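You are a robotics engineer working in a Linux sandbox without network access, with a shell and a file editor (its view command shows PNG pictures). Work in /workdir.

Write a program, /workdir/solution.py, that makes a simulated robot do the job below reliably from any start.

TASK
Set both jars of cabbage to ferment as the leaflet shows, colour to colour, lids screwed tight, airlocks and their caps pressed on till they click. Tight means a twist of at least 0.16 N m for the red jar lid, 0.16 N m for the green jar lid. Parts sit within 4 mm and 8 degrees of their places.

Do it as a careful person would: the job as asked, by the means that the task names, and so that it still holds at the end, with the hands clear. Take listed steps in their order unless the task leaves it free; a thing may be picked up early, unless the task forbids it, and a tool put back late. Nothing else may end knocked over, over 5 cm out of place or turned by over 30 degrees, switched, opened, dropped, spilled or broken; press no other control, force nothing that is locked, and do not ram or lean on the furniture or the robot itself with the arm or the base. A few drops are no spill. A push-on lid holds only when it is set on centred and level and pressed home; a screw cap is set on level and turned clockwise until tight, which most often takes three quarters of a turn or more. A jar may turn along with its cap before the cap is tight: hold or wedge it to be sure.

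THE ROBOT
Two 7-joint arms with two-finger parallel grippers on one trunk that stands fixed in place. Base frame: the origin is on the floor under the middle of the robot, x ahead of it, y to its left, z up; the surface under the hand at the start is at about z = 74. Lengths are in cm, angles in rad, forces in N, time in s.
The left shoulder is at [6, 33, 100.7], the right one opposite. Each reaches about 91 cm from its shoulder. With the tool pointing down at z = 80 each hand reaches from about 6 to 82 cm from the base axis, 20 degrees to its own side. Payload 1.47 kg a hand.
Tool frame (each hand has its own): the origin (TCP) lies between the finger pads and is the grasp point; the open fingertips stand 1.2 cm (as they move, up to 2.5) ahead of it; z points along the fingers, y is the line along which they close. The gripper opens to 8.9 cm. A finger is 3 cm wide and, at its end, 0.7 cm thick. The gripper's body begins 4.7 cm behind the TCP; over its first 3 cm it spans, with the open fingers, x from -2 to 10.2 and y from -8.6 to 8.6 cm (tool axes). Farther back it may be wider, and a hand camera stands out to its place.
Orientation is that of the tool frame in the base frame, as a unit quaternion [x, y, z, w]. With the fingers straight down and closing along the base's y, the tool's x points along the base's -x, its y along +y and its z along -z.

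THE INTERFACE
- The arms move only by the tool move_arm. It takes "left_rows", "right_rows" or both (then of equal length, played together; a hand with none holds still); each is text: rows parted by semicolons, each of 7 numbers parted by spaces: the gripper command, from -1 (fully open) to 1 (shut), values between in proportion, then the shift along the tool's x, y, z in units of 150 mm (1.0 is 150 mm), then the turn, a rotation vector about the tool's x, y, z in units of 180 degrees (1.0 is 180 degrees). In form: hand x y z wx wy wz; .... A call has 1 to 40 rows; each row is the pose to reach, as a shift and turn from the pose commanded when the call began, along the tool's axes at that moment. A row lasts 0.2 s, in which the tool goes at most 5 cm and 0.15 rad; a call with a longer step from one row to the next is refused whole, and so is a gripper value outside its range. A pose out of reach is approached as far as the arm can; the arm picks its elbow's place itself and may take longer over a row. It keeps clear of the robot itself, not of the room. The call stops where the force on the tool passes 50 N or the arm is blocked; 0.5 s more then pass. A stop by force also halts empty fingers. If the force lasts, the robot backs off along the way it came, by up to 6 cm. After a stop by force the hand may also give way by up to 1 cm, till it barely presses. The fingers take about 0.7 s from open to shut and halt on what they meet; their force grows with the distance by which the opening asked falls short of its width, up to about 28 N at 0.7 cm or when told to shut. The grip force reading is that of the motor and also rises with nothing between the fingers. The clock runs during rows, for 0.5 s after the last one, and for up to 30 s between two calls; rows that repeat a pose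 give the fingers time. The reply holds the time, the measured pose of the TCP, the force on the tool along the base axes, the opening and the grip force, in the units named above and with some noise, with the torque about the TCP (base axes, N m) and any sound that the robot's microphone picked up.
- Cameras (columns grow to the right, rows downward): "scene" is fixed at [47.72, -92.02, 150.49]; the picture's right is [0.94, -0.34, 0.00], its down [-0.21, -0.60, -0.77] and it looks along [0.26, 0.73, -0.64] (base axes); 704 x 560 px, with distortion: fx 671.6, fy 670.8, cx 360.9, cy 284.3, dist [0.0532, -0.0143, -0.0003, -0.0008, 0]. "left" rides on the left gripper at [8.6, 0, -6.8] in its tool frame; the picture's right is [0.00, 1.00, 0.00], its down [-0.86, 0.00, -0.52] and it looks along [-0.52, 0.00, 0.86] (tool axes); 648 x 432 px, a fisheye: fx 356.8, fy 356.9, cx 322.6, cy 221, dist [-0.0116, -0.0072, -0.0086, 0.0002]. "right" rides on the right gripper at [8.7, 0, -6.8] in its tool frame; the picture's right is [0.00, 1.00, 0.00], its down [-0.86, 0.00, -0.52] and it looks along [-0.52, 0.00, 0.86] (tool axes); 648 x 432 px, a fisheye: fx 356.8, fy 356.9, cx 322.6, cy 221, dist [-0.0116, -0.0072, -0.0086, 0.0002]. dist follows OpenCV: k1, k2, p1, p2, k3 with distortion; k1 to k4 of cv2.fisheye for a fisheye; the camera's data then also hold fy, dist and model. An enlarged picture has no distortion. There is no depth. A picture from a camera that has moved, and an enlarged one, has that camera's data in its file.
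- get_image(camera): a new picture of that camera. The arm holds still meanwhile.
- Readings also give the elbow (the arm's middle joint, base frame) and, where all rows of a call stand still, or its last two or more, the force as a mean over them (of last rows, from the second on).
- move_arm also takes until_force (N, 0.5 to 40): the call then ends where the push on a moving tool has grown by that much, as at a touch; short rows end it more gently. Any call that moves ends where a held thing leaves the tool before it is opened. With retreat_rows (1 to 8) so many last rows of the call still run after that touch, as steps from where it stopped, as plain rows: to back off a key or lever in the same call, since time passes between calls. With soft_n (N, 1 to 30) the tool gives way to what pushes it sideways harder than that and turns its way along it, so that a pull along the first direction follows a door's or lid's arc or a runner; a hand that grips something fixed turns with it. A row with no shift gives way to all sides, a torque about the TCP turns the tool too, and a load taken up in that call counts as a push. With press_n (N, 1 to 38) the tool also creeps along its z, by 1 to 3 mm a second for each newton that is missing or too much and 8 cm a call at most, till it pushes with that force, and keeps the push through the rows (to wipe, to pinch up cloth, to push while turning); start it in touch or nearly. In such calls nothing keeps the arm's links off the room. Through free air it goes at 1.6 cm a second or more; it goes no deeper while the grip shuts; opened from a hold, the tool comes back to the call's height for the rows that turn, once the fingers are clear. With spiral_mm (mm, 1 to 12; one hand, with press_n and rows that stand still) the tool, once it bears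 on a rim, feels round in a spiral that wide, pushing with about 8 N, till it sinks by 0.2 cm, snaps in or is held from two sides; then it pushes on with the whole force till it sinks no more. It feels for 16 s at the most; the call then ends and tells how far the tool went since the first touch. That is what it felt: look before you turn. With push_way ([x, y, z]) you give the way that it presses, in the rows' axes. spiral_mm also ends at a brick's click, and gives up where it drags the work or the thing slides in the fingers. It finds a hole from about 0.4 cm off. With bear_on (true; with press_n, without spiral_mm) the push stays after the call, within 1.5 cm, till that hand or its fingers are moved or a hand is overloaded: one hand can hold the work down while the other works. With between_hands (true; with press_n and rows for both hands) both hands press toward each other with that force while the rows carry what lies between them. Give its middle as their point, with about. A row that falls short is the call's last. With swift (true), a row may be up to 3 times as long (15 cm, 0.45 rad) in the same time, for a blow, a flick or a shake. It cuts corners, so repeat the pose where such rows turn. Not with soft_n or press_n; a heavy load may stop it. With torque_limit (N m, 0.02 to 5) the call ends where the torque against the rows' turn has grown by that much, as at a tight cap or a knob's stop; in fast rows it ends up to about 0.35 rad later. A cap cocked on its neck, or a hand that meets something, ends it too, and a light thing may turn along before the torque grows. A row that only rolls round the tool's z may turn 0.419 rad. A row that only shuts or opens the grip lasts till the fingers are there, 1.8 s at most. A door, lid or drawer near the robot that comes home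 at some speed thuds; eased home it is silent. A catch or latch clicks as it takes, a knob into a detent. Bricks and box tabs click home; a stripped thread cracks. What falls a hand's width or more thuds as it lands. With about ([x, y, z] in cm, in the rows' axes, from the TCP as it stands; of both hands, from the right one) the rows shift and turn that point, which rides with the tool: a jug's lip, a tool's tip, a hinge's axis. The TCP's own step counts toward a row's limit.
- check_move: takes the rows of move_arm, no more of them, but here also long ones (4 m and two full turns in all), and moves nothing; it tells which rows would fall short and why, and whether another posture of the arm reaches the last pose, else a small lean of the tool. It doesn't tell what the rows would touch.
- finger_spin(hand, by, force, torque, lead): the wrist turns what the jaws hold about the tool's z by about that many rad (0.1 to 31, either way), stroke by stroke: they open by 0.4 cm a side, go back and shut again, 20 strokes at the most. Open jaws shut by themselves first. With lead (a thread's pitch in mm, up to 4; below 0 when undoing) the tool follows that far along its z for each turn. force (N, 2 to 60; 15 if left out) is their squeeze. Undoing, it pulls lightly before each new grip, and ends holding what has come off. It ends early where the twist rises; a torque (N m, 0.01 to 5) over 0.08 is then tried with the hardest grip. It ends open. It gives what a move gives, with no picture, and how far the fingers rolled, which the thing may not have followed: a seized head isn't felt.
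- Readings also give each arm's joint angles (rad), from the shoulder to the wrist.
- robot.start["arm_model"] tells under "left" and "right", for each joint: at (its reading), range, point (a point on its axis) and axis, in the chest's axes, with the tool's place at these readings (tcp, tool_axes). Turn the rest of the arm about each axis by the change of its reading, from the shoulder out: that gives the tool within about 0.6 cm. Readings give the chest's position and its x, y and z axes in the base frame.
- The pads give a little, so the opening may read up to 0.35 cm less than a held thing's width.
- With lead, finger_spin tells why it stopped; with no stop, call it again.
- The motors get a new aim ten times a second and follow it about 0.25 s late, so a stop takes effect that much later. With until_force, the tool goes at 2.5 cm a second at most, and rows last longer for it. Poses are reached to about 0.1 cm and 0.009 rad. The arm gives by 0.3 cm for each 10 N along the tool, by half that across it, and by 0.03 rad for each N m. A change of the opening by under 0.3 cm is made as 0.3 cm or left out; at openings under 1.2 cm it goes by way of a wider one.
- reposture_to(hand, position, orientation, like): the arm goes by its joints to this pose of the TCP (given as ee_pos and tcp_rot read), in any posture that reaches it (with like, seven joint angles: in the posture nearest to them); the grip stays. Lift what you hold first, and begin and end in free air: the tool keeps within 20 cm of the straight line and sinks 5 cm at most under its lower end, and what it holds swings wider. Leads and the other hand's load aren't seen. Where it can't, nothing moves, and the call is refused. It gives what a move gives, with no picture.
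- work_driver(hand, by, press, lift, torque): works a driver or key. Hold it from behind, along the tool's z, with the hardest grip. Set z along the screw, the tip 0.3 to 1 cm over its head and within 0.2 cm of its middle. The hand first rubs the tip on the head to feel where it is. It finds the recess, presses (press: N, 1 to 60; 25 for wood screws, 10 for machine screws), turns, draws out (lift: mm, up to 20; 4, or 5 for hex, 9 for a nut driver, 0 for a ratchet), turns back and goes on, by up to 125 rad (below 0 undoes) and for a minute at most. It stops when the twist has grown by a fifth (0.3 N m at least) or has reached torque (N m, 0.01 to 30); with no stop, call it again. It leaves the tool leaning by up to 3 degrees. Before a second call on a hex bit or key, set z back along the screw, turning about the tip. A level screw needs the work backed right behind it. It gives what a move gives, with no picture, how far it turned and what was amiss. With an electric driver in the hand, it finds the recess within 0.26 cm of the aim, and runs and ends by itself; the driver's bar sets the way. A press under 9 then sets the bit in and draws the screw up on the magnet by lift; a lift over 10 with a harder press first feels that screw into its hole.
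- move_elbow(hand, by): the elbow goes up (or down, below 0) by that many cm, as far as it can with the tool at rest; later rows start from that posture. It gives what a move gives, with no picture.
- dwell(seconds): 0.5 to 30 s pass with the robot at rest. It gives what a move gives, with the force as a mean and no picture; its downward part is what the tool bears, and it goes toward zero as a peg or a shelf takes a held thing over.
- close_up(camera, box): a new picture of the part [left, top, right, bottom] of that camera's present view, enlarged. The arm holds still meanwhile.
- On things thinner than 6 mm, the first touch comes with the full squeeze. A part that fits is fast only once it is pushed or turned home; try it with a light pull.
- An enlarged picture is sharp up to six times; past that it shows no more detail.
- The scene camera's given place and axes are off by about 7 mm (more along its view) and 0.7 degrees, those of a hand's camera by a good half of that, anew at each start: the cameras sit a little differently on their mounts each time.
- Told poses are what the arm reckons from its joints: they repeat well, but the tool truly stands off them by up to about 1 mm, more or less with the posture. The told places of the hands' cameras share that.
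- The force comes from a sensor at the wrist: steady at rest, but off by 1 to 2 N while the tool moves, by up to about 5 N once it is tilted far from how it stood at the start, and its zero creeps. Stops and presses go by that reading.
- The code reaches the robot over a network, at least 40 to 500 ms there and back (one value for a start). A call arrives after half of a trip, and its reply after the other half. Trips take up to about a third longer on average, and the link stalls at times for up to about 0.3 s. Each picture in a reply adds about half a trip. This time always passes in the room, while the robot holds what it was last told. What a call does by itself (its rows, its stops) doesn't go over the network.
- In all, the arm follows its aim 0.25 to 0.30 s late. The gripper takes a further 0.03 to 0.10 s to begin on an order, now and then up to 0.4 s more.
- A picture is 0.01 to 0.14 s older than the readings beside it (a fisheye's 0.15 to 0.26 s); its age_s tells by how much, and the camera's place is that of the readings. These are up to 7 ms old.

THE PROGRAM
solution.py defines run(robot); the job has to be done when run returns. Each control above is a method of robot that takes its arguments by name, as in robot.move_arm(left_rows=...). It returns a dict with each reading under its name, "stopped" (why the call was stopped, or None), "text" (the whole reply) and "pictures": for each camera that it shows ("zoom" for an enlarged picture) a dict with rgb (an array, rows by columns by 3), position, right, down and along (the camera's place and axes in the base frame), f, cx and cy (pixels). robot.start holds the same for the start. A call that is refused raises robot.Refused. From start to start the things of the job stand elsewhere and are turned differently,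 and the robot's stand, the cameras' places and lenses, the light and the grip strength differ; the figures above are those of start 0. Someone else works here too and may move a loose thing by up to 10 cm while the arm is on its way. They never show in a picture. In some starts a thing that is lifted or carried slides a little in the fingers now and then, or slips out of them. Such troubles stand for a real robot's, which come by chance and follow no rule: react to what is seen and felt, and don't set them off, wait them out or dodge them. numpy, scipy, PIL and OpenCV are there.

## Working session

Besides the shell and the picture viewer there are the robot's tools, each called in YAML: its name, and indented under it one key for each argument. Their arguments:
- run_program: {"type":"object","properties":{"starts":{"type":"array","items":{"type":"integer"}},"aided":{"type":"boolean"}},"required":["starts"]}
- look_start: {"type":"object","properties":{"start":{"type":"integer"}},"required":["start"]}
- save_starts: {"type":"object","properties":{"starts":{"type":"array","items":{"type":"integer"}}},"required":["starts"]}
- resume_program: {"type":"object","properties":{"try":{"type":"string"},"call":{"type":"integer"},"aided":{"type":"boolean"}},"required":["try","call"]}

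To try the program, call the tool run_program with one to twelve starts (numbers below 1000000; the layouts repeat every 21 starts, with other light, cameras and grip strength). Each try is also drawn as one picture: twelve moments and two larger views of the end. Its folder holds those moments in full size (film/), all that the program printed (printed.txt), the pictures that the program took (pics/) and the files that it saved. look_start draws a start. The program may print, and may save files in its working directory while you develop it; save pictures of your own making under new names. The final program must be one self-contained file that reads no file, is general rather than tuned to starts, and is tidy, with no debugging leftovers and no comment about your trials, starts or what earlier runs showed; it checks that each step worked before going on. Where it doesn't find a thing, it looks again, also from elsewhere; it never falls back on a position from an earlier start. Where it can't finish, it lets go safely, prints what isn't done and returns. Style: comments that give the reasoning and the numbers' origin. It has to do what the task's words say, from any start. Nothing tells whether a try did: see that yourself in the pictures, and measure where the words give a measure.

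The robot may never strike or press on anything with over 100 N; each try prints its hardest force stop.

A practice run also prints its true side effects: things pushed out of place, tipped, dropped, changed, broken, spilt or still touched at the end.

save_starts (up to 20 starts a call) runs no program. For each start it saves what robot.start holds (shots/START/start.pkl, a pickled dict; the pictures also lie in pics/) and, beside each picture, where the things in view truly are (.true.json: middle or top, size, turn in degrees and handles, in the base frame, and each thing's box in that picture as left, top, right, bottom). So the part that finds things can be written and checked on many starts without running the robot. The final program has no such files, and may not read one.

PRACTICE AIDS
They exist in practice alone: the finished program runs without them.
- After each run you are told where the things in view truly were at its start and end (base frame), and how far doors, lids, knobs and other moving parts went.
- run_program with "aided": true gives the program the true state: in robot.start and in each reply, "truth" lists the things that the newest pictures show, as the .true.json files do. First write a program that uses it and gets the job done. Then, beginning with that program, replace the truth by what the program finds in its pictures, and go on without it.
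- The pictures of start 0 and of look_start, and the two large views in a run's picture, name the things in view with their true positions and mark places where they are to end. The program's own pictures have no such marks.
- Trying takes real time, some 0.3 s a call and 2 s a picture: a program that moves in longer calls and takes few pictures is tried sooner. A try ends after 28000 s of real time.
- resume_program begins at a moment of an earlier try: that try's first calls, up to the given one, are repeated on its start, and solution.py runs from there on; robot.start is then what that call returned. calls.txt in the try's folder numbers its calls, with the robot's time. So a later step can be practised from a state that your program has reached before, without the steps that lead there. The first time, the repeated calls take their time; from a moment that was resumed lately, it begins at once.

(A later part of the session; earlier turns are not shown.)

```bash
cd /workdir && cat src/j_job.py
```

```text
# ----------------------------------------------------------------- the job

TIGHT = 0.25   # N m: the 0.16 asked for, and twice the noise of the wrist's sensor on top
PITCH = 4   # mm that a lid sinks in a turn
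IN_GRIP = {"airlock": 22, "cap": 14}   # N with which these can be pressed before the pads slide
BRIDGE = 2.4   # the opening at which both fingertips bear on an airlock's rim, 3.2 cm across
STEPS = list(product(ORDER, CABBAGE))
GOES = 9   # at each step: four for a part that has to be set down on the way, five for setbacks


class Job:
    """The leaflet's steps, and what is done about setbacks."""

    def __init__(self, robot):
        self.world = World()
        scene = Camera(robot, "scene")
        self.hands = [Hand(robot, name, self.world, scene) for name in SIDE]
        self.lookout = Lookout(self.world, self.hands, scene)
        self.stand = Thing("stand")
        self.world.things = [self.stand, Thing("board"), Thing("board"), Thing("leaflet")] + [
            Thing(kind, None if kind in ("weight", "float") else colour) for kind, colour in STEPS]
        self.fitted = {}   # for each step that is done, its part
        self.doubted = set()   # the colours of the jars that have to be looked over

    def loose(self):
        return [thing for thing in self.world.things
                if thing.kind in ORDER and thing not in self.fitted.values()]

    def base(self, kind, colour):
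        return self.stand if kind == "jar" else self.fitted.get((SEATS[kind].base, colour))

    def seat(self, kind, colour, height=None):
        """The pose of a part at a height over its base, by default where it ends up."""
        base, seat = self.base(kind, colour), SEATS[kind]
        side = {"red": -POCKET, "green": POCKET}[colour] if kind == "jar" else 0
        below = base.T if base else self.seat(seat.base, colour)
        return below @ pose(at=(side, 0, seat.home if height is None else height))

    # ---- taking and leaving

    def plan(self, thing, goals, base=None, without=()):
        """The next move for a part; the fingers come at it askew only if they must."""
        for skew in (0, 0.3, 0.6):
            move = Planner(self.world, self.hands, thing, skew, without).first_move(goals, base)
            if move:
                return move
        return None

    def put_down(self, hand, ends=np.zeros((0, 4, 4))):
        """Leaves the held part at one of these poses, failing that on a board or where it was."""
        planner = Planner(self.world, self.hands, hand.load)

        def best_end():
            as_held = list(np.array(headings(12, 2 * np.pi)) @ pose(hand.load.T[:3, :3]))
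            steady, *others = (planner.rests(hand.T[:3, 3], 4, ways)
                               for ways in (steady_ways(hand.load.kind), None, as_held))
            for poses in (ends, steady, (hand.move.grasp @ inverse(hand.move.hold))[None], *others):
                end = planner.end_of(hand, poses)
                if end is not None:
                    return end
            raise Setback(f"there is no place for the {hand.load}")

        for _ in range(2):
            end = best_end()
            hand.travel(shifted(end, UP * 3) @ inverse(hand.hold))
            if hand.measure_hold():
                break
        tool = end @ inverse(hand.hold)
        if not hand.glide(shifted(tool, UP * 0.6), until_force=4):
            hand.glide(shifted(tool, UP * -2.2), 0.6, until_force=3)
        hand.let_go()

    def set_aside(self, thing, away_from=()):
        """Moves a part to a free spot on a board, clear of the jars to come and of other things."""
        self.lookout.locate(thing)
        with self.world.imagining(self.finished_jars()):
            planner = Planner(self.world, self.hands, thing)
            spots = planner.rests(thing.centre, 3, steady_ways(thing.kind))
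        for other in (thing, *away_from):
            spots = spots[other.distance(spots[:, :3, 3]) > 5]
        move = self.plan(thing, spots) if len(spots) else None
        if not move:
            raise Setback(f"there is no way to move the {thing} aside")
        self.lookout.only(move.hand)
        move.hand.grasp(thing, move)
        move.hand.lift()
        self.put_down(move.hand, move.ends)

    def finished_jars(self):
        return [Thing(kind, colour, self.seat(kind, colour))
                for kind, colour in product(("jar", "lid", "airlock"), CABBAGE)]

    def hemmed_in(self, thing):
        """Whether the part will be much harder to take once the jars stand in their pockets."""
        planner = Planner(self.world, self.hands, thing)
        jars = self.finished_jars()
        for part in jars:   # 1 cm nearer, for what the survey may be off
            part.T = shifted(part.T, unit((thing.centre - part.centre) * (1 - UP)))
        with self.world.imagining(jars):
            later = planner.takes()[0].min()
        return later > planner.takes()[0].min() + REGRASP

    # ---- fitting

    def sight_base(self, hand, tool, base):
        """Measures the base with the tool turned as it will be for fitting.

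        The held part is then seen by the same camera in the same attitude, so that what is left
        of the camera's and the arm's errors drops out of the step from one to the other.
        """
        steps = np.arange(-12, 13, 2.0)
        shifts = np.array(list(product(steps, steps, (0, 2, 5, 9))))
        q, cost = hand.arm.solve(shifted(tool, shifts))
        shifts, q, cost = (a[np.isfinite(cost)] for a in (shifts, q, cost))
        top = max(piece.high for piece, _ in base.marks)
        points = np.vstack([piece.points for piece, _ in base.marks])
        points = apply(base.T, points[points[:, 2] > top - 1.5])
        view = hand.camera.preview()
        seen = apply(hand.T @ inverse(shifted(tool, shifts)), points[::3])
        cost = (0.3 * cost + 0.06 * np.linalg.norm(shifts, axis=1)
                - 3 * in_sight(view, view.project(seen)).mean(1)
                + 9 * np.maximum(1.2 - hand.room(q), 0))
        cost += np.random.uniform(0, 0.3, len(cost))   # so that a second go has other pictures
        ways = (tool @ hand.camera.mount)[:3, 3] + shifts - points.mean(0)
        views = []
        for _ in range(2):
            k = np.argmin(cost)
            hand.travel(q[k])
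            views.append(hand.camera.picture(None if base is self.stand else points))
            cost = cost + 4 * np.maximum(0.5 - angle_between(ways, ways[k]), 0)
            if base.kind == "jar":
                cover(views[-1], [apply(thing.T, thing.points)
                                  for thing in self.fitted.values() if thing.kind == "weight"])
        # The stand may have turned a little under the twist of a lid.
        T, agreed = max((fit(base, shifted(base.T, aside), views, (0.8, 0.5, 0.3, 0.2, 0.12),
                             (1, 1, 0.1, 1e-4, 1e-4, 0.2)) for aside in rosette(1.1, 6)),
                        key=lambda f: f[1].mean() - 0.03 * np.linalg.norm(f[0] - base.T))
        T[2, 3] = base.T[2, 3]   # the heights are known better than they are seen
        return T, agreed.mean()

    def line_up(self, hand, colour):
        """Brings the held part over its seat, and gives the pose in which it is to be set."""
        thing, seat, base = hand.load, SEATS[hand.load.kind], self.base(hand.load.kind, colour)
        over = UP * (seat.rim - seat.set + 0.8)
        for _ in range(2):   # a part that has slid may call for another attitude of the tool
            goals = self.goals(thing.kind, colour)
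            end = Planner(self.world, self.hands, thing).end_of(hand, goals, base)
            if end is None:
                break
            T, score = self.sight_base(hand, shifted(end, over) @ inverse(hand.hold), base)
            if score < 0.35 * SURE[base.kind]:
                raise Setback(f"the {base} is not where it was")
            if score > 0.7 * SURE[base.kind]:   # a poorer fit is no better than what is known
                end, base.T = T @ inverse(base.T) @ end, T
            unchanged = hand.measure_hold()
            tool = shifted(end, over) @ inverse(hand.hold)
            if unchanged and np.isfinite(hand.arm.solve(tool)[1]):
                hand.travel(tool)
                return end
        raise Setback(f"the {thing} has slid too far in the fingers")

    def lower(self, hand, end):
        """Lowers the held part from over the rim. Tells whether it went down to its seat."""
        thing, seat = hand.load, SEATS[hand.load.kind]
        depth = seat.rim - seat.set
        hand.aim(shifted(end, UP * (depth + 0.4)))
        # Aim well past the seat, since the joints give. Only the float is not taken to a touch:
        # the fingers do not fit in the airlock, so it slides down by itself from half way in.
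        deep = shifted(end, UP * (0 if thing.kind == "float" else -1.6)) @ inverse(hand.hold)
        touched = hand.glide(deep, 0.5, until_force=seat.touch)
        if thing.T[2, 3] > end[2, 3] + depth / 2:
            hand.stir()
            touched = hand.glide(deep, 0.5, until_force=seat.firm)
        if not touched and thing.kind != "float":
            raise Setback(f"the {thing} missed its seat")
        short = thing.T[2, 3] - end[2, 3]
        if short > depth / 2:
            hand.glide(shifted(hand.T, UP * (depth + 0.4 - short)), 4)
        return short <= depth / 2

    def insert(self, hand, colour):
        """Sets the held part on its seat; where it meets the rim, tries a little to each side."""
        thing = hand.load
        hand.clicked = False
        self.doubted.add(colour)   # till the part is on
        for reach, count in ((0, 0), (0.25, 5), (0.45, 7)):   # a try finds a seat from 0.2 cm off
            end = self.line_up(hand, colour)
            for aside in rosette(reach, count):
                if self.lower(hand, shifted(end, aside)):
                    self.doubted.discard(colour)
                    return
        if thing.fell and thing.kind in ("float", "cap"):   # these look much the same upside down
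            hand.hold = hand.hold @ thing.pivot @ OVER @ inverse(thing.pivot)
        raise Setback(f"the {thing} does not go onto its seat")

    def screw(self, hand, lid):
        """Grips the lid afresh on its axis and turns it till the twist is there."""
        hand.load = None
        hand.grip(hand.move.opening)
        on_axis = lid.T[:3, 3] + UP * (0.3 + tip_ahead(hand.move.width))
        hand.glide(frame(-UP, hand.T[:3, 0], on_axis), 3)
        for _ in range(2):   # the thread takes about a turn; the square pocket holds the jar
            hand.call("finger_spin", hand=hand.name, by=10, force=30, torque=TIGHT, lead=PITCH)
            if "torque" in hand.stopped:
                break
        tight, hand.asked = "torque" in hand.stopped, hand.width
        hand.let_go()
        if not tight:
            raise Setback(f"the {lid} does not get tight")

    def tips_over(self, thing, holder):
        """The hand and the tool pose, as upright as may be, for pressing on the part's top."""
        rolls, leans = np.array(list(product(np.arange(24) * np.pi / 12,
                                             np.arange(-6, 7) * 0.12))).T
        top = pose(at=thing.T[:3, 3] + UP * (thing.points[:, 2].max() + 0.7))
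        lowest = np.c_[-1.5 * np.sign(leans), 0 * leans, np.full_like(leans, tip_ahead(BRIDGE))]
        tools = top @ turn(2, rolls) @ OVER @ turn(1, leans) @ pose(at=-lowest)
        options = []
        for hand in self.hands:
            q, cost = hand.arm.solve(tools)
            room = self.world.gaps(hand.arm, q, hand_spheres(BRIDGE), [thing]).min(1)
            cost += 6 * np.abs(leans) + 20 * np.maximum(0.8 - room, 0) + 1.2 * (hand is not holder)
            cost += 0.3 * np.abs(q - hand.q).max(1)
            options.append((cost.min(), hand, tools[np.argmin(cost)]))
        return min(options, key=lambda option: option[0])[1:]

    def press(self, holder, thing):
        """Presses an airlock or a cap till it clicks: first in the grip, then with the fingertips.

        Gives the hand that ends up over the part.
        """
        holder.load = None
        if not holder.clicked:
            holder.push(IN_GRIP[thing.kind])
        holder.let_go()
        if holder.clicked:
            return holder
        hand, over = self.tips_over(thing, holder)
        self.lookout.only(hand)
        hand.clicked = False
        hand.travel(over)
        hand.grip(BRIDGE)
        hand.push(42)   # push fits take up to 35 N, and the arm stops at 50
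        if hand.glide(over, 4):   # it stops once when the part leaves the tips
            hand.glide(over, 4)
        hand.draw_back(OPEN / 2, 1.5)
        if not hand.clicked:
            raise Setback(f"the {thing} did not click")
        return hand

    def sits(self, thing, colour, hand=None):
        """Whether the part is seen on its seat: from where the hand is, or from other sides."""
        home = frame(UP, thing.T[:3, 0], self.seat(thing.kind, colour)[:3, 3])
        shown = Thing("dome" if thing.kind == "float" else thing.kind, thing.colour, home)
        # A jar is seen less well than the rest, but one that misses its pocket is 2 cm too high.
        leeway = np.array([0.7, 0.7, 0.35, 0.1]) * (2 if thing.kind == "jar" else 1)
        for look in range(hand is None, 3):
            views = (self.lookout.two_views(shown, thing) if look
                     else [hand.camera.picture(apply(home, shown.points))])
            T, agreed = fit(shown, home, views, (0.6, 0.4, 0.2, 0.12),
                            (0.3, 0.3, 0.3, 0.03, 0.03, 1))
            away = ((T - home) @ shown.pivot)[:3, 3]
            if (agreed.mean() > 0.7 * SURE[thing.kind]
                    and np.all(np.abs([*away, angle_between(T[:3, 2], UP)]) < leeway)):
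                thing.T = frame(UP, T[:3, 0], home[:3, 3] + np.clip(away, -0.25, 0.25) * (1 - UP))
                return True
        return False

    def goals(self, kind, colour):
        """The poses in which a part may be set; a weight's handle may point any way."""
        return self.seat(kind, colour, SEATS[kind].set) @ headings(12 if kind == "weight" else 1)

    def attempt(self, kind, colour):
        """One go at a step of the leaflet, from whatever state the last one has left."""
        if self.stand.T is None:
            self.lookout.locate(self.stand)
        base, goals = self.base(kind, colour), self.goals(kind, colour)

        def away(thing, point=goals[0, :3, 3]):
            return np.inf if thing.T is None else np.linalg.norm((thing.centre - point)[:2])

        suitable = [t for t in self.loose() if t.kind == kind and t.colour in (None, colour)]
        thing = min(suitable, key=away)
        on_seat = away(thing) < 3 and self.sits(thing, colour)
        if not on_seat:
            self.lookout.locate(thing)
            on_seat = away(thing) < 1 and self.sits(thing, colour)
        if not on_seat or kind in ("lid", *IN_GRIP):
            move = self.plan(thing, goals, base)
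            if not move:   # see whether one of the three nearest parts is what stands in the way
                for other in sorted(self.loose(), key=lambda t: away(t, thing.centre))[1:4]:
                    if away(other, thing.centre) < 16 and self.plan(thing, goals, base, [other]):
                        return self.set_aside(other, [thing])
                raise Setback(f"there is no way to take the {thing}")
            hand = move.hand
            self.lookout.only(hand)
            hand.grasp(thing, move)
            # On a jar, a pull of less than the jar's 5 N tells whether the part has taken hold.
            fast = (kind in ("lid", *IN_GRIP) and away(thing) < 1.5
                    and hand.glide(shifted(hand.T, UP * 0.8), 0.3, until_force=3))
            if not fast:
                hand.lift()
                if not move.final:
                    return self.put_down(hand, move.ends)
                self.insert(hand, colour)
            if kind == "lid":
                self.screw(hand, thing)
            elif kind in IN_GRIP and not fast:
                hand = self.press(hand, thing)
            else:
                hand.let_go()
            if not self.sits(thing, colour, hand):
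                self.doubted.add(colour)
                raise Setback(f"the {thing} does not sit right")
        self.fitted[kind, colour] = thing

    # ---- setbacks

    def look_over(self, colour):
        """Makes sure that a jar is still in its pocket, and reopens its steps if it is not.

        Any one of its parts will do as a sign, since all are fast to the jar or inside it.
        """
        self.doubted.discard(colour)
        signs = [self.fitted[step] for step in product(("lid", "airlock", "jar"), [colour])
                 if step in self.fitted]
        if any(self.sits(thing, colour) for thing in signs):
            return
        before = self.stand.T
        try:
            self.lookout.locate(self.stand)
        except Setback:
            self.stand.T = before   # its dots may just be hidden; the parts on it will tell
        for thing in self.fitted.values():
            thing.T = self.stand.T @ inverse(before) @ thing.T
        if not any(self.sits(thing, colour) for thing in signs):
            self.fitted = {step: thing for step, thing in self.fitted.items() if step[1] != colour}

    def free_hand(self, hand):
        """Puts down what is carried, and opens fingers that are shut on anything else."""
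        for _ in range(3):
            if hand.load:
                with reporting():
                    hand.glide(shifted(hand.T, UP * 4), until_force=8)
                    self.put_down(hand)
        with reporting():
            if hand.load:   # as a last resort it goes on whatever is below
                thing, hand.load = hand.load, None
                hand.glide(shifted(hand.T, UP * (TABLE - hand.T[2, 3])), until_force=4)
                thing.T = hand.T @ hand.hold
            if hand.asked == 0:
                hand.let_go()

    def carefully(self, action, *arguments):
        """Does something, and leaves both hands free however it goes."""
        with reporting():
            action(*arguments)
        for hand in self.hands:
            self.free_hand(hand)

    def prepare(self):
        """Finds everything, and fetches out parts that the jars would later shut in."""
        self.lookout.take_stock()
        for thing in self.world.known() if self.stand.T is not None else ():
            if thing.kind in ORDER[1:] and self.hemmed_in(thing):
                self.carefully(self.set_aside, thing)

    def run(self):
        self.carefully(self.prepare)
        goes = Counter()
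        while True:
            for colour in sorted(self.doubted):
                self.carefully(self.look_over, colour)
            # Each jar keeps to the leaflet's order; one that is stuck does not hold up the other.
            to_do = [step for step in STEPS if step not in self.fitted]
            due = [step for k, step in enumerate(to_do)
                   if goes[step] < GOES and all(colour != step[1] for _, colour in to_do[:k])]
            if not due:
                break
            goes[due[0]] += 1
            self.carefully(self.attempt, *due[0])
        self.carefully(self.lookout.only, None)
        if to_do:
            print("Not done:", ", ".join(f"the {colour} set's {kind}" for kind, colour in to_do))
        else:
            print("Both jars are set up.")


@contextmanager
def reporting():
    """Prints a setback and goes on. Any fault counts as one, so that nothing stays in a hand."""
    try:
        yield
    except Exception as setback:
        print(f"Setback: {setback}.")


def run(robot):
    Job(robot).run()
```

```bash
cd /workdir && cat src/e_search.py src/f_world.py src/i_eyes.py
```

```text
# ------------------------------------------------------------------ search

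def headings(count, span=np.pi, lying=False):
    return list(turn(2, np.linspace(0, span, count, endpoint=False)) @ turn(0, np.pi / 2 * lying))


CELL = 0.5
GRID = np.stack(np.meshgrid(np.arange(34, 108, CELL), np.arange(-90, 76, CELL), [TABLE],
                            indexing="ij"), -1)[:, :, 0]   # the table, as far as the hands reach
FIXTURES = ("stand", "board", "leaflet")   # these always stand flat on the table
# The ways in which a thing may rest, each with the headings that are worth telling apart.
RESTING = {"stand": [headings(60, 2 * np.pi)], "board": [headings(18)],
           "leaflet": [headings(24, -np.pi)],   # it faces the robot
           "jar": [headings(3, np.pi / 2), headings(12, lying=True)],
           "airlock": [headings(1), headings(12, lying=True)],
           "float": [headings(1), headings(6, lying=True)],
           "lid": [headings(1)], "cap": [headings(1)], "weight": [headings(1)]}
# The score from which a fit counts: about 60 % of what the thing gets in good pictures.
# Clear glass gets less than coloured plastic.
SURE = dict(stand=0.4, jar=0.33, weight=0.4, lid=0.55, airlock=0.5, float=0.5, cap=0.55)
SLIDING = (9, 9, 1e-3, 1e-4, 1e-4, 1)   # the spread of a pose that stays flat on its support
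# Turns that change a part's outline so little that a fit may stop short of them.
LEANS = [turn(axis, angle) for axis in (0, 1) for angle in (-0.55, 0.55)]
OVER = turn(0, np.pi)
OVER_STRIPE = pose(at=(0, 0, 3.8)) @ OVER   # end for end about the stripe on a jar's label
ALIKE = {"jar": [R @ S for R in headings(4) for S in (np.eye(4), OVER, OVER_STRIPE)],
         "airlock": [OVER], "float": [], "lid": LEANS + [OVER], "cap": LEANS,
         "weight": [R @ S for R in LEANS + [np.eye(4)] for S in headings(4)]}


def cell_of(T):
    cell = np.round((T[:2, 3] - GRID[0, 0, :2]) / CELL).astype(int)
    return tuple(np.clip(cell, 0, np.subtract(GRID.shape[:2], 1)))


class Votes:
    """Maps of levels over the table: the share of the pictures that show a colour there."""
    COLOURS = ("red", "green", "purple", "pale", "grey", "paper", "board", "other")

    def __init__(self, views):
        self.views, self.levels = views, {}

    def share(self, colour, height):
        level = round(height / 0.8)
        if level not in self.levels:
            total, seen = 0, 0
            for view in self.views:
                pixels = view.project(GRID + UP * level * 0.8)
                shown = np.float32(in_sight(view, pixels))[..., None]
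                total = total + likeness(colours_at(view, pixels), self.COLOURS) * shown
                seen = seen + shown
            self.levels[level] = total / np.maximum(seen, 2)
        return self.levels[level][..., self.COLOURS.index(colour)]

    def guesses(self, thing, turns, support, allowed, count):
        """The likeliest poses on a support: the thing's colour within it, and none all round."""
        marks = [m for m in thing.marks if m[0].high == thing.marks[0][0].high]
        anchor = np.mean([piece.points.min(0) + piece.points.max(0) for piece, _ in marks], 0) / 2
        reach = np.arange(-int(thing.radius / CELL) - 6, int(thing.radius / CELL) + 7) * CELL
        patch = np.stack(np.meshgrid(reach, reach, [0], indexing="ij"), -1).reshape(-1, 3)
        poses, scores = [], []
        for R in turns:
            R = R @ pose(at=-anchor)
            height = support - apply(R, thing.points)[:, 2].min()
            matches = []
            for colour in {colour for _, colour in marks}:
                local = apply(inverse(R), patch)
                gap = np.min([piece.distance(local) for piece, c in marks if c == colour], 0)
                inside, around = gap < 0.01, (gap > 0.8) & (gap < 2.6)
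                if thing.kind == "leaflet":   # it hides the table behind it as well
                    around &= local[:, 1] < 2
                kernel = (inside / inside.sum() - 2 * around / around.sum()).reshape(len(reach), -1)
                matches.append(cv2.filter2D(self.share(colour, height) ** 2, -1, kernel))
            poses.append(shifted(R, UP * height))
            scores.append(np.min(matches, 0))
        best, score = np.argmax(scores, 0), np.max(scores, 0) * allowed
        found = []
        while len(found) < count and score.max() > 0.05:
            cell = np.unravel_index(np.argmax(score), score.shape)
            found.append(shifted(poses[best[cell]], GRID[cell]))
            score[np.linalg.norm(GRID - GRID[cell], axis=-1) < 1 + thing.radius * 0.7] = 0
        return found

    def search(self, thing, allowed, supports=(0, BOARD)):
        """The best pose for the thing in the allowed cells, and its score."""
        rough, trials = [], []
        supports = (0,) if thing.kind in FIXTURES else supports
        for turns, support in product(RESTING[thing.kind], supports):
            for rank, T in enumerate(self.guesses(thing, turns, support, allowed, 14)):
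                views = best_views(self.views, (T @ thing.pivot)[:3, 3])
                agreed = fit(thing, T, views, (1.2, 0.8, 0.5, 0.3))[1]
                rough.append((agreed.mean() + (rank == 0), T, views))
        for _, T, views in sorted(rough, key=lambda guess: -guess[0])[:10]:
            T, score = settle(thing, T, views)
            if allowed[cell_of(T @ thing.pivot)]:
                trials.append((T, score))
        return max(trials, key=lambda trial: trial[1], default=(None, 0))


def resting_poses(thing, T):
    """Poses near T in which the thing stands or lies flat on the table or on a board."""
    x, z, centre = T[:3, 0], T[:3, 2], (T @ thing.pivot)[:3, 3]
    if abs(z[2]) > 0.9:
        flat = frame(z * UP, x, centre)
    elif abs(z[2]) < 0.25:
        level = unit(np.cross(UP, z))
        roll = np.round(np.arctan2(x[2], x @ level) / (np.pi / 4)) * np.pi / 4   # face or bevel
        flat = frame(z * (1 - UP), level * np.cos(roll) + UP * np.sin(roll), centre)
    else:
        return []
    flat = flat @ inverse(thing.pivot)
    lowest = apply(flat, thing.points)[:, 2].min()
    return [shifted(flat, UP * (top - lowest)) for top in (TABLE, TABLE + BOARD)
            if abs(top - lowest) < 1.1]


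def settle(thing, T, views):
    """The best fit near the pose T, other ways round included, and its score."""
    if thing.kind in FIXTURES:
        flat = frame(UP, T[:3, 0], [*T[:2, 3], TABLE])
        T, agreed = fit(thing, flat, views, (2, 1.5, 1, 0.6, 0.4, 0.3), SLIDING)
        return T, agreed.mean()
    T, agreed = fit(thing, T, views, (1.5, 1.0, 0.7, 0.4, 0.2))
    for _ in range(2):
        trials = [(T, agreed)] + [fit(thing, T @ thing.pivot @ R @ inverse(thing.pivot), views,
                                      (0.9, 0.6, 0.3, 0.2)) for R in ALIKE[thing.kind]]
        T, agreed = fit(thing, max(trials, key=lambda trial: merit(trial[1]))[0], views, (0.3, 0.2))
        if merit(agreed) < max(merit(trials[0][1]) + 2, 0):
            break
    # A flat pose has fewer ways to be wrong, so it wins if it fits nearly as well.
    for flat in resting_poses(thing, T):
        trial = fit(thing, flat, views, (0.6, 0.4, 0.2, 0.2), SLIDING)
        standing_jar = thing.kind == "jar" and flat[2, 2] > 0.9   # its lean hardly shows from above
        if merit(trial[1]) > (0.7 if standing_jar else 0.88) * merit(agreed):
            T, agreed = trial
    if thing.kind not in ("jar", "weight") and abs(T[2, 2]) < 0.9999:
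        T = frame(T[:3, 2], np.cross(UP, T[:3, 2]), T[:3, 3])   # round: keep its x axis level
    return T, agreed.mean()


def best_views(views, point, count=5):
    """The views that show the point largest."""
    showing = [v for v in views if in_sight(v, v.project([point]))[0]
               and v.shows(v.project(point), 12)]
    return sorted(showing, key=lambda v: np.linalg.norm(point - v.T[:3, 3]) / v.f[0])[:count]


# ------------------------------------------------------------------- world

CAMERA = (9.3, 0, -8, 2.8)   # a sphere round the hand's camera


def hand_spheres(opening, width=None):
    """The gripper with its camera as spheres (x, y, z, radius) in the tool frame.

    Fingers that are about to close to `width` are given the length that they will then have.
    """
    tip, inner = tip_ahead(opening if width is None else width), opening / 2
    knuckle = (0, 4.45 + 0.355 * opening, tip - 7.5, 1.5)
    half = ([(x, inner + y, tip, 0) for x in (-1.5, 1.5) for y in (0, 0.65)]
            + [(x, inner + 0.33, tip - z, 0.33)
               for x in (-1.2, 0, 1.2) for z in (0.33, 1.3, 2.6, 4)]
            + [(0, inner + 0.7, tip - z, 0.7) for z in (2.0, 3.3)]
            + list(np.linspace((0, inner + 1.2, tip - 4.7, 1.1), knuckle, 4))
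            + [(x, y, -6.0, 1.6) for x in (-0.7, 1.7) for y in (1.2, 3.7)]
            + [(0, 5, -8, 1.7), (0.3, 2.3, -8.5, 3.3), (0, 2, -12.5, 4.1)])
    middle = [(-4, 0, -9.2, 2), (-4, 0, -11.2, 2), CAMERA, (6.2, 0, -10.7, 2),
              (0, 0, -17, 5), (0, 0, -21, 5.4), (0, 0, -25.5, 5.4)]
    return np.vstack([half, np.multiply(half, [1, -1, 1, 1]), middle])


class World:
    """What is known to stand on the table, and how much room it leaves."""

    def __init__(self):
        self.things, self.clutter = [], None

    def known(self, without=()):
        return [thing for thing in self.things if thing.T is not None and thing not in without]

    @contextmanager
    def imagining(self, more):
        """Lets plans reckon with things that are not there yet."""
        real, self.things = self.things, self.things + more
        try:
            yield
        finally:
            self.things = real

    def map_clutter(self, votes, smallest):
        """Whatever else hides the table, up to the level at which wood is seen past it."""
        speck = np.ones((int(smallest / CELL),) * 2)
        taken = np.ones(GRID.shape[:2], bool)
        for thing in self.known():
            taken &= thing.distance((GRID + UP * 1.5).reshape(-1, 3)).reshape(taken.shape) > 2.5
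        layers = []
        for height in np.arange(6) * 3.2:
            taken = taken & (votes.share("other", height) > 0.8)
            layers += [ndimage.binary_opening(taken, speck)[::2, ::2]] * 3
        taken = np.stack(layers + [np.zeros_like(layers[0])] * 10, -1)
        self.clutter = ndimage.distance_transform_edt(~taken) - 0.5 if taken.any() else None

    def distance(self, points, without=(), table=True):
        flat = points.reshape(-1, 3)
        gap = flat[:, 2] - TABLE * table
        if self.clutter is not None:
            gap = np.minimum(gap, ndimage.map_coordinates(
                self.clutter, (flat - GRID[0, 0]).T, order=1, cval=99.0))
        x, y, z = flat.T.copy()
        for thing in self.known(without):
            corners = apply(thing.T, thing.points)
            low, high = corners.min(0) - 8, corners.max(0) + 8   # the largest sphere and a margin
            near = np.flatnonzero((z < high[2]) & (y > low[1]) & (y < high[1])
                                  & (x > low[0]) & (x < high[0]))
            gap[near] = np.minimum(gap[near], thing.distance(flat[near]))
        return gap.reshape(points.shape[:-1])

    def gaps(self, arm, q, spheres, without=()):
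        """The room left by each sphere of the hand, the wrist and the forearm, for postures q."""
        tool, elbow, wrist = arm.forward(q)
        forearm = np.stack([wrist + (elbow - wrist) * part for part in (0, 0.2, 0.4)], -2)
        gap = self.distance(np.concatenate([apply(tool, spheres[..., :3]), forearm], -2), without)
        gap[..., :-3] -= spheres[..., 3]
        gap[..., -3:] -= 7
        return gap

    def unclaimed(self, thing):
        """The cells in which the thing may be: off the clutter, off others that look the same,
        and off the leaflet, which has pictures of the parts."""
        free = self.distance(GRID + UP * 3, self.things) > 0
        for other in self.known([thing]):
            if other.kind == "leaflet":
                local = apply(inverse(other.T), GRID)
                free &= (local[..., 1] < 0) | (np.abs(local[..., 0]) > other.points[:, 0].max())
            elif other.marks[0][1] == thing.marks[0][1] and other.kind != "stand":
                level = GRID.reshape(-1, 3) + UP * ((other.T @ other.pivot)[2, 3] - TABLE)
                free &= other.distance(level).reshape(free.shape) > 0.5
        return free

    def bears(self, thing):
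        """Whether the thing, where it is thought to be, neither floats nor sinks into wood."""
        points = apply(thing.T, thing.points)
        hollow = [other for other in self.things if other.kind != "board"]
        return (self.distance(points, hollow).min() > -0.9
                and self.distance(points, [thing]).min() < 0.6)

    def drop(self, thing):
        """Lets the thing fall straight down, as a first guess of where to look for it."""
        thing.fell = True
        poses = shifted(thing.T, np.outer(np.arange(0, 60, 0.4), -UP))
        gaps = self.distance(apply(poses, thing.points[::5]), [thing]).min(1)
        thing.T = poses[np.argmax(gaps < 0.2)]


# ---------------------------------------------------------- finding things

class Lookout:
    """Keeps the world up to date with the cameras."""

    def __init__(self, world, hands, scene):
        self.world, self.hands, self.scene = world, hands, scene
        self.calibrated = False
        self.lately = deque(maxlen=6)   # the places last looked at, and from which way

    def only(self, hand):
        """One hand works at a time; the other keeps out of its way."""
        for other in self.hands:
            if other is not hand:
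                other.park()

    def survey(self):
        """Pictures of the whole table: three slanting views a hand, then some from above."""
        self.only(None)
        views = [self.scene.picture()]
        for hand in self.hands:
            # Together these take in all that the hand can reach, from well over what stands there.
            side = np.array([1, SIDE[hand.name], 1])
            eyes = side * [(66, 44, 122), (85, 38, 113), (74, 8, 119), (61, 22, 103)] - (0, 4, 0)
            targets = side * [(70, 47, TABLE), (80, 42, TABLE), (70, 6, TABLE)] - (0, 4, 0)
            tools = hand.camera_poses(eyes[:3], targets, side[1] * np.array([0, 0, 0.3]))
            *slanting, above = hand.arm.solve(np.array([*tools, frame(-UP, (1, 0, 0), eyes[3])]))[0]
            rolls = (0,) if self.calibrated else (-2.1, 0, 2.1)
            if not hand.load:
                hand.grip(OPEN)
            for q in slanting + [np.r_[above[:6], roll] for roll in rolls]:
                hand.travel(q)
                views.append(hand.camera.picture())
            hand.park()
        if not self.calibrated:
            errors, self.calibrated = calibrate(views), True
            for camera in (self.scene, *(hand.camera for hand in self.hands)):
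                own = [view for view in views if view.camera == camera.name]
                camera.error, camera.gain = errors[camera.name], white_balance(own)
                for view in own:
                    camera.prepare(view, True)
        return views

    def take_stock(self):
        """Finds everything. Where two things fit one place, the surer one gets it."""
        world, votes = self.world, Votes(self.survey())
        # Till the parts are found, only what is wider than any of them can be told to be clutter.
        for kinds, smallest in ((FIXTURES, 10.5), (ORDER, 3.5)):
            finds = {thing: votes.search(thing, world.unclaimed(thing))
                     for thing in world.things if thing.kind in kinds}
            while finds:
                thing = max(finds, key=lambda t: finds[t][1])
                T, free = finds.pop(thing)[0], world.unclaimed(thing)
                if T is None or free[cell_of(T @ thing.pivot)]:
                    thing.T = T
                else:
                    finds[thing] = votes.search(thing, free)
            world.map_clutter(votes, smallest)

    def two_views(self, thing, *without):
        """Pictures of the thing's place from two sides, by the hand that gets there best."""
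        centre = thing.centre
        # From steep above, the walls of a standing jar mirror the table and hide the cabbage.
        liked = {"jar": 0.9, "dome": 0.0}.get(thing.kind, 0.45) if thing.T[2, 2] > 0.8 else 0.45
        around, slant, rolls, far = np.array(list(product(
            np.arange(12) * np.pi / 6, (0.25, 0.55, 0.9), np.arange(-3, 4) * 0.6, (0, 8, 16)))).T
        ways = np.c_[np.sin(slant) * np.cos(around), np.sin(slant) * np.sin(around), np.cos(slant)]
        eyes = centre + ways * (18 + thing.radius + far)[:, None]
        sight = centre + ways[:, None] * np.arange(2.5, 25, 1.5)[:, None]
        room = self.world.distance(sight, [thing, *without], table=False).min(1)
        drawback = (2 * np.maximum(2 - room, 0) + (2 if liked else 9) * np.abs(slant - liked)
                    + 0.06 * far)
        options = []
        for hand in self.hands:
            hand.arm.allow(centre)
            # The fingers stand in the lower half of the picture, so aim the upper half.
            tools = (hand.camera_poses(eyes, centre, rolls) @ hand.camera.mount @ turn(0, -0.12)
                     @ inverse(hand.camera.mount))
            q, cost = hand.arm.solve(tools)
            cost += drawback + 50 * bool(hand.load)
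            cost[np.isfinite(cost)] += np.where(hand.room(q[np.isfinite(cost)]) > 2.2, 0, np.inf)
            options.append((cost + 0.03 * np.linalg.norm(centre - hand.arm.shoulder), q, hand))
        cost, q, hand = min(options, key=lambda option: np.sort(option[0])[:12].sum())
        self.only(hand)
        views = []
        for _ in range(2):
            # Glare or what stands between spoils one line of sight, so each look takes a new one.
            stale = sum(5 * np.maximum(0.7 - angle_between(ways, way), 0)
                        for place, way in self.lately if np.linalg.norm(place - centre) < 1.5)
            k = np.argmin(cost + stale + 0.35 * np.abs(q - hand.q).max(1))
            if np.isfinite(cost[k]):
                hand.travel(q[k])
                views.append(hand.camera.picture())
                self.lately.append((centre, ways[k]))
        return views

    def locate(self, thing):
        """Finds the thing's exact pose from close by; if it is gone, searches ever wider."""
        allowed = self.world.unclaimed(thing)
        for attempt in range(6):
            views = []
            if thing.T is not None:
                views = self.two_views(thing)
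                before = thing.centre
                thing.T, score = settle(thing, thing.T, views)
                if (score > SURE[thing.kind] and np.linalg.norm(thing.centre - before) < 3
                        and self.world.bears(thing)):
                    return
                if attempt:
                    allowed &= np.linalg.norm((GRID - before)[..., :2], axis=-1) > 2
            if attempt % 2 or not views:
                views = self.survey()
            # It may have come to lie on the stand as well, which is as high as two boards.
            thing.T = Votes(views).search(thing, allowed, (0, BOARD, 2 * BOARD))[0]
        thing.T = None
        raise Setback(f"the {thing} is nowhere to be seen")
```

```bash
cd /workdir && cat dev/air.py dev/lib.py dev/mh.py dev/all.sh dev/build.sh dev/ed.py; cat dev/probe.py; ls -la /tmp/air.pkl; ls runs | tail -30
```

```text
def air(who):
    for d in pickle.load(open('/tmp/air.pkl','rb')):
        if d['who'] not in who: continue
        V=[]
        for w in d['views']: v=View.__new__(View);v.__dict__=dict(w,rgb=cv2.imdecode(w['rgb'],1),hidden=cv2.imdecode(w['hidden'],0));V.append(v)
        yield d,Thing('airlock',d['colour'],d['T']),V
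import glob,pickle,sys,os
os.chdir('/workdir');sys.path.insert(0,'dev')
for _f in sorted(glob.glob('src/*.py')): exec(compile(open(_f).read(),_f,'exec'))
from mont import mont
np.set_printoptions(precision=3,suppress=True,linewidth=170)
def load(s,cal=True):
    d=pickle.load(open(f'data/{s}.pkl','rb'));V=[]
    for w in d['views']:
        v=View(w['pic'],w['cam'],w['tool']);v.tag=w['tag'];v.thing=w.get('thing');V.append(v)
    if cal:
        f=f'data/{s}.cal'
        if not os.path.exists(f): pickle.dump(calibrate([v for v in V if not v.thing]),open(f,'wb'))
        E=pickle.load(open(f,'rb'))
        for v in V:
            v.correct(E[v.camera])
            if v.camera!='scene': cover(v,[apply(v.carrier,b) for b in finger_blocks(8.88)])
        for c in E:
            g=white_balance([v for v in V if v.camera==c and not v.thing])
            for v in V:
                if v.camera==c: v.gain=g
    return V,d['truth']
def rectify(v,T,xr,yr,res=.02,grid=1.):
    X=np.stack(np.meshgrid(np.arange(*xr,res),np.arange(*yr,res)[::-1]),-1)
    P=np.concatenate([X,np.zeros(X.shape[:2]+(1,))],-1);u=np.float32(v.project(apply(T,P.reshape(-1,3))).reshape(X.shape))
    m=cv2.remap(v.rgb,u[...,0],u[...,1],cv2.INTER_CUBIC)
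    for x in np.arange(np.ceil(xr[0]),xr[1],grid):
        for y in np.arange(np.ceil(yr[0]),yr[1],grid):
            cv2.drawMarker(m,(int(round((x-xr[0])/res)),int(round(m.shape[0]-1-(y-yr[0])/res))),(0,0,255) if x or y else (0,255,255),cv2.MARKER_CROSS,5)
    return m

NAMES={'jar stand':('stand',None),'red cabbage jar':('jar','red'),'white cabbage jar':('jar','green'),'glass weight':('weight',None),'airlock float':('float',None),'red jar lid':('lid','red'),'green jar lid':('lid','green'),'red airlock':('airlock','red'),'green airlock':('airlock','green'),'red airlock cap':('cap','red'),'green airlock cap':('cap','green'),'fermenting set right board':('board',None),'fermenting set left board':('board',None),'fermenting set leaflet':('leaflet',None)}
def true_thing(t):
    th=Thing(*NAMES[t['name']]);th.T=pose(at=t['centre'])@turn(2,np.radians(t['yaw']))@turn(0,np.pi/2 if t['tilt']>60 else 0)@pose(at=-th.middle);return th
def draw(v,things,size=300,T=None,edges=False,rad=None):
    things=things if isinstance(things,list) else [things];th=things[0];T0=th.T if T is None else T
    if size:
        c=apply(T0,[th.middle])[0];u=v.project(c);r=(rad or th.radius*1.15)*v.f[0]/np.linalg.norm(c-v.T[:3,3]);k=size/2/r
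        im=cv2.warpAffine(v.rgb,np.array([[k,0,size/2-k*u[0]],[0,k,size/2-k*u[1]]]),(size,size));f=lambda p:(v.project(p)-u)*k+size/2
    else: im=v.rgb.copy();f=v.project
    for th in things:
        p,n,g,cl=find_edges(th,th.T if T is None else T,v,.3)
        for a in f(p): cv2.circle(im,tuple(np.int32(a*8)),8,(0,0,255),-1,cv2.LINE_AA,3)
        if edges:
            for a,w in zip(f(p+n*g[:,None]),cl): cv2.circle(im,tuple(np.int32(a*8)),8,(0,255,255) if w>.5 else (0,0,0),-1,cv2.LINE_AA,3)
    return im
def label(im,t): cv2.putText(im,t,(2,12),0,.42,(255,255,255),1,cv2.LINE_AA);return im
def fits(pattern,who=None,kind=None):
    for f in sorted(glob.glob(f'runs/{pattern}/fits.pkl')):
        h=open(f,'rb')
        while True:
            try: d=pickle.load(h)
            except Exception: break
            if who and d['who']!=who or kind and d['kind']!=kind: continue
            V=[]
            for w in d['views']:
                v=View.__new__(View);v.__dict__=dict(w,rgb=cv2.imdecode(w['rgb'],1),hidden=cv2.imdecode(w['hidden'],0));V.append(v)
            d['views']=V;d['run']=f.split('/')[1];th=d['thing']=Thing(d['kind'],d['colour'],d['T'])
            ts=[t for t in d['truth'] if NAMES[t['name']]==(th.kind,th.colour)];d['true']=min(ts,key=lambda t:np.linalg.norm(th.centre-t['centre'])) if ts else None
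            yield d
def survey_of(run):
    import json
    sts=pickle.load(open(f'runs/{run}/states.pkl','rb'));st=sts['start'];cams=[v for k,v in sts.items() if k!='start'][0]['cams'];V=[]
    for f in [f for f in sorted(glob.glob(f'runs/{run}/pics/*.json'),key=lambda f:int(f.split('/')[-1].split('_')[0])) if '/000_' not in f][:13]:
        j=json.load(open(f));c=f.split('_')[-1][:-5];j['rgb']=cv2.imread(f[:-4]+'png')[...,::-1].copy();car=None
        if c!='scene':
            T0=pose(Rotation.from_quat(st[c+'_tcp_rot']).as_matrix(),st[c+'_ee_pos']);car=View(j,c).T@inverse(View(st['pictures'][c],c,T0).mount)
        v=View(j,c,car).correct(cams[c][0]);v.gain=cams[c][1];V.append(v)
        if c!='scene': cover(v,[apply(v.carrier,b) for b in finger_blocks(8.88)])
    return V,st.get('truth')
exec(open('dev/lib.py').read())
n=0
for d in fits(('023_*','020_*')[int(sys.argv[1])>0],'measure_hold'):
    thing,views=d['thing'],d['views'];t=d['true']
    if t is None: continue
    H=views[0].carrier;axes=H[:3,:3];before=inverse(H)@thing.T;n+=1
    def worth(T):
        seen=[fit(thing,T,[view],(0.12,))[1] for view in views];swing=np.linalg.norm(offset(thing.T,T)[3:])
        return sum(max(merit(a),0) for a in seen)-.6*swing*len(seen[0])
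    T=fit(thing,thing.T,views,(0.3,0.2,0.12),[0.2]*3+[0.02]*3,axes)[0];R=(0.9,0.6,0.4,0.2,0.12)
    old=[fit(thing,shifted(H@turn(1,s)@before,-UP*drop),views,R,(0.8,0.2,0.8,0.02,0.2,0.02),axes)[0] for drop in np.arange(0,.6*thing.radius,1.2) for s in(0,-.45,.45)]
    new=old+[fit(thing,thing.T,views,R,(.5,.2,.5,.3,.3,.3),axes)[0]];out=[]
    for c in(old,new):
        o=max(c,key=worth);o=o if worth(o)>1.2*worth(T)+1 else T
        out.append((np.linalg.norm(apply(o,[thing.middle])[0]-t['centre']),np.degrees(angle_between(o[:3,2],UP))-t['tilt']))
    if out[0]!=out[1] or out[0][0]>.6 or abs(out[0][1])>7: print(d['run'],d['n'],thing,'old %.2f %.0f new %.2f %.0f'%(*out[0],*out[1]),'true tilt',t['tilt'])
print(n)
export OMP_NUM_THREADS=1 OPENBLAS_NUM_THREADS=1
(python3 $1 0 1 2 3 4 5 6 7 8 9 >/tmp/o1 2>&1 & python3 $1 10 11 12 13 14 15 16 17 18 19 > /tmp/o2 2>&1; wait); cat /tmp/o1 /tmp/o2
# usage: build.sh [final] | build.sh 'STOP=("lid","red")' 'RESUME=("/workdir/runs/X/states.pkl",N)'
cd /workdir
if [ "$1" = final ]; then cat src/*.py > solution.py; else (cat src/*.py; echo; echo "STOP=RESUME=None;MAXSET=6"; for a in "$@"; do echo "$a"; done; cat dev/probe.py) > solution.py; fi
python3 -c "import ast;ast.parse(open('solution.py').read())"
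def sub(p,*pairs):
    import glob
    p=glob.glob('/workdir/src/'+p+'_*.py')[0] if len(p)==1 else p
    s=open(p).read()
    for a,b in zip(pairs[::2],pairs[1::2]):
        assert s.count(a)==1,(p,a,s.count(a));s=s.replace(a,b)
    open(p,'w').write(s)
def between(p,a,b,new):
    import glob
    p=glob.glob('/workdir/src/'+p+'_*.py')[0] if len(p)==1 else p
    s=open(p).read();i=s.index(a);j=s.index(b,i) if b else len(s)
    open(p,'w').write(s[:i]+new+s[j:])


# ---------------- development probe (not part of the final program)
import pickle,traceback,os,sys
_L=open('log.txt','w');_S=dict(clock=0,n=0,truth={},ims=[],job=None)
def _g(v,n=2): return ' '.join(f'{x:.{n}f}' for x in np.ravel(v))
def _log(*a): print(f"{_S['clock']:.0f} c{_S['n']}",*a,file=_L,flush=True)
_NAMES={'jar stand':('stand',None),'red cabbage jar':('jar','red'),'white cabbage jar':('jar','green'),'glass weight':('weight',None),'airlock float':('float',None),'red jar lid':('lid','red'),'green jar lid':('lid','green'),'red airlock':('airlock','red'),'green airlock':('airlock','green'),'red airlock cap':('cap','red'),'green airlock cap':('cap','green')}
def _err(th,T=None):
    T=th.T if T is None else T
    if T is None: return 'none'
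    c=apply(T,[th.middle])[0];ts=[t for t in _S['truth'] if _NAMES.get(t['name'])==(th.kind,th.colour)];tilt=np.degrees(angle_between(T[:3,2],UP))
    if not ts: return f'at {_g(c,1)} t{tilt:.0f}'
    t=min(ts,key=lambda t:np.linalg.norm(c-t['centre']));return f"at {_g(c,1)} t{tilt:.0f} err {_g(c-t['centre'])} t{t['tilt']}"
class _Robot:
    def __init__(s,r): s.r=r;s.start=r.start;s.Refused=r.Refused
    def __getstate__(s): return {}
    def __getattr__(s,k):
        if k.startswith('__') or k=='r': raise AttributeError(k)
        def f(**kw):
            try: r=getattr(s.r,k)(**kw);_S['n']+=1
            except s.Refused as e: _log('REFUSED',k,{a:_g(b) for a,b in kw.items() if a in('like','position')});raise
            if r.get('truth'): _S['truth']=r['truth']
            if 'clock' in r:
                _S['clock']=r['clock'];h=kw.get('hand') or ('left' if 'left_rows' in kw else 'right')
                ex={a[:2]:b for a,b in kw.items() if a in('until_force','torque_limit','press_n','by')}
                ex.update({a[:30]:(str(b).split(':',1)[-1][:48].replace(' the force on the tool changed by as much as was','FORCE') if a=='stopped' else b) for a,b in r.items() if b is not None and not a.startswith(('left_','right_','chest','stopped in','stopped (')) and 'joints allow' not in a and a not in('pictures','truth','text','clock')})
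                if k=='reposture_to' and np.abs(np.subtract(kw['like'],r[h+'_joint angles'])).max()>.15: ex['dq']=_g(np.subtract(kw['like'],r[h+'_joint angles']))
                _log('  .',h[0],k[:4],_g(r[h+'_ee_pos']),'F',_g(r[h+'_contact_force'],1),'M',_g(r[h+'_wrist_torque']),'w',r[h+'_width'],*[f'{a}={b}' for a,b in ex.items()])
            return r
        return f
def _draw(v,th,T,text,size=240):
    c=apply(T,[th.middle])[0];u=v.project(c);r=min((th.radius*1.2+.5)*v.f[0]/np.linalg.norm(c-v.T[:3,3]),v.size.max()*.6);k=size/2/r
    if r>v.size.max()*.5: u=v.size/2
    im=cv2.warpAffine(np.uint8(v.rgb*(1-.35*v.hidden[...,None])),np.array([[k,0,size/2-k*u[0]],[0,k,size/2-k*u[1]]]),(size,size));f=lambda p:(v.project(p)-u)*k+size/2
    p,n,g,cl=find_edges(th,T,v,.2)
    for a,w,d in zip(f(p),cl,g): cv2.circle(im,tuple(np.int32(a*8)),8,(0,255,255) if w>.4 and abs(d)<.1 else (0,0,255),-1,cv2.LINE_AA,3)
    cv2.putText(im,f"{_S['clock']:.0f} {text}",(2,12),0,.42,(255,255,255),1,cv2.LINE_AA)
    cv2.imwrite(f"o{len(_S['ims']):03d}_{text.split()[0]}_{th.kind}.jpg",im[...,::-1]);_S['ims'].append(0)
_fit,_settle=fit,settle
_D=open('fits.pkl','wb')
def _dump(who,th,T,views,args):
    if not _S['truth']: return
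    vs=[dict(v.__dict__,rgb=cv2.imencode('.jpg',v.rgb,[1,96,cv2.IMWRITE_JPEG_SAMPLING_FACTOR,cv2.IMWRITE_JPEG_SAMPLING_FACTOR_444])[1],hidden=cv2.imencode('.png',v.hidden)[1]) for v in views]
    pickle.dump(dict(who=who,kind=th.kind,colour=th.colour,T=T,views=vs,args=args,n=_S['n'],truth=[t for t in _S['truth'] if t['name'] in _NAMES]),_D);_D.flush()
def fit(th,T,views,*a,**k):
    r=_fit(th,T,views,*a,**k);f=sys._getframe(1)
    while f.f_code.co_name.startswith('<'): f=f.f_back
    who=f.f_code.co_name
    if who not in('settle','search','worth'):
        if who=='sight_base':
            _S['sg']=_S.get('sg',[])+[r]
            if len(_S['sg'])<7: return r
            last,T=r,th.T;r=max(_S.pop('sg'),key=lambda f:f[1].mean()-.03*np.linalg.norm(f[0]-T))
        if who=='measure_hold':
            if len(views)==2:
                if a[0][0]==.3: _S['mh']=(T,views);_dump(who,th,T,views,a)
                return r
            r=(T,r[1]);T,views=_S['mh']
        _log(who,th,f'{r[1].mean():.2f} n{len(r[1])} d',_g(r[0][:3,3]-T[:3,3]),f'r{np.degrees(np.linalg.norm(offset(T,r[0])[3:])):.1f}',_err(th,r[0]))
        for v in views: _draw(v,th,r[0],f'{who} {r[1].mean():.2f}')
        if who not in('grasp','measure_hold'): _dump(who,th,T,views,a)
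    return last if who=='sight_base' else r
def settle(th,T,views):
    r=_settle(th,T,views);who=sys._getframe(1).f_code.co_name
    if who not in('search','<listcomp>','<genexpr>'):
        _log(who,th,f'{r[1]:.2f} d',_g(apply(r[0],[th.middle])-apply(T,[th.middle]),1),_err(th,r[0]))
        for v in views: _draw(v,th,r[0],f'{who} {r[1]:.2f}')
        _dump(who,th,T,views,())
    return r
def _wrap(cls,name,after=None,before=None):
    f=getattr(cls,name)
    def g(*a,**k):
        if before: before(*a,**k)
        r=f(*a,**k)
        if after: after(r,*a,**k)
        return r
    setattr(cls,name,g)
_wrap(Job,'plan',lambda m,j,th,*a,**k:_log('PLAN',th,m and f"{m.hand.name} tilt {np.degrees(np.arccos(-m.grasp[2,2]*.99999)):.0f} hold {np.degrees(np.arccos(-m.hold[2,2]))*(-1 if m.hold[2,0]<-.01 else 1):.0f} w{m.width} open {m.opening:.1f} final {m.final} cost {m.cost:.1f}"))
def _checkpoint(j,kind,colour):
    _log('==== STEP',kind,colour);pickle.dump(j,open(f"state_{_S['n']}.pkl",'wb')) if 0 else None
    st=dict(T=[t.T for t in j.world.things],clutter=None if j.world.clutter is None else np.float16(j.world.clutter),fitted={k:j.world.things.index(v) for k,v in j.fitted.items()},cams={c.name:(c.error,c.gain) for c in(j.lookout.scene,*(h.camera for h in j.hands))},asked=[h.asked for h in j.hands])
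    _S.setdefault('states',{'start':_S['start']})[_S['n']]=st;pickle.dump(_S['states'],open('states.pkl','wb'))
_install=Job.attempt
def _inst(j,kind,colour):
    if STOP and (kind,colour)==STOP: raise SystemExit
    _checkpoint(j,kind,colour);return _install(j,kind,colour)
Job.attempt=_inst
_wrap(Job,'set_aside',before=lambda j,th,*a:_log('==== ASIDE',th))
_wrap(Job,'look_over',before=lambda j,c:_log('==== LOOKOVER',c))
_wrap(Job,'sits',lambda r,j,th,*a:r or _log('NOT SITTING',th))
def _stock(r,lo):
    for t in lo.world.things:
        e=_err(t)
        if e=='none' or 'err' in e and (np.abs([float(x) for x in e.split('err')[1].split()[:3]]).max()>.45 or abs(float(e.split()[4][1:])-float(e.split()[-1][1:]))>12): _log('STOCK',t,e)
_wrap(Lookout,'take_stock',_stock)
def _sb(s,*a):
    _log('SETBACK',*a);_S['sb']=_S.get('sb',0)+1+2*('nowhere' in a[0])
    if _S['sb']>MAXSET: _log('GAVE UP');raise SystemExit
_wrap(Setback,'__init__',before=_sb)
@contextmanager
def reporting():
    try: yield
    except Setback as e: print(f"Setback: {e}.")
    except Exception: _log('Error',traceback.format_exc());print(traceback.format_exc()[-400:]);_sb(None,'fault')
_run=run
def run(robot):
    R=_Robot(robot);t0=time.process_time()
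    if 'pictures' not in robot.start or not robot.start['pictures'] or robot.start.get('clock',1)>0:
        sts=pickle.load(open(RESUME[0],'rb'));st=sts[RESUME[1]];R.start=sts['start'];_S['n']=RESUME[1]
        def stock(lo):
            j=_S['job'];r=R.dwell(seconds=.5);lo.calibrated=True
            for t,T in zip(j.world.things,st['T']): t.T=T
            j.world.clutter=None if st['clutter'] is None else np.float64(st['clutter']);j.fitted.update({k:j.world.things[i] for k,i in st['fitted'].items()})
            for c in(lo.scene,*(h.camera for h in j.hands)): c.error,c.gain=st['cams'][c.name]
            for h,a in zip(j.hands,st['asked']): h.read(r);h.asked=a
        Lookout.take_stock=stock;Job.hemmed_in=lambda j,t:False
    _S['start']={k:v for k,v in R.start.items()}
    _wrap(Job,'__init__',lambda r,j,*a:_S.update(job=j))
    try: _run(R)
    except SystemExit: pass
    except Exception: _log(traceback.format_exc());print(traceback.format_exc()[-600:])
    _log('END cpu',round(time.process_time()-t0))
-rw-r--r-- 1 agent agent 148014532 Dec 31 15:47 /tmp/air.pkl
020_start59
020_start60
020_start61
021_start60
022_start60
023_start53
023_start60
023_start62
023_start63
023_start64
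023_start65
023_start66
023_start67
023_start68
023_start69
023_start70
023_start71
024_start68
025_start72
025_start73
025_start74
025_start75
025_start76
025_start77
025_start78
025_start79
025_start80
025_start81
025_start82
025_start83
```

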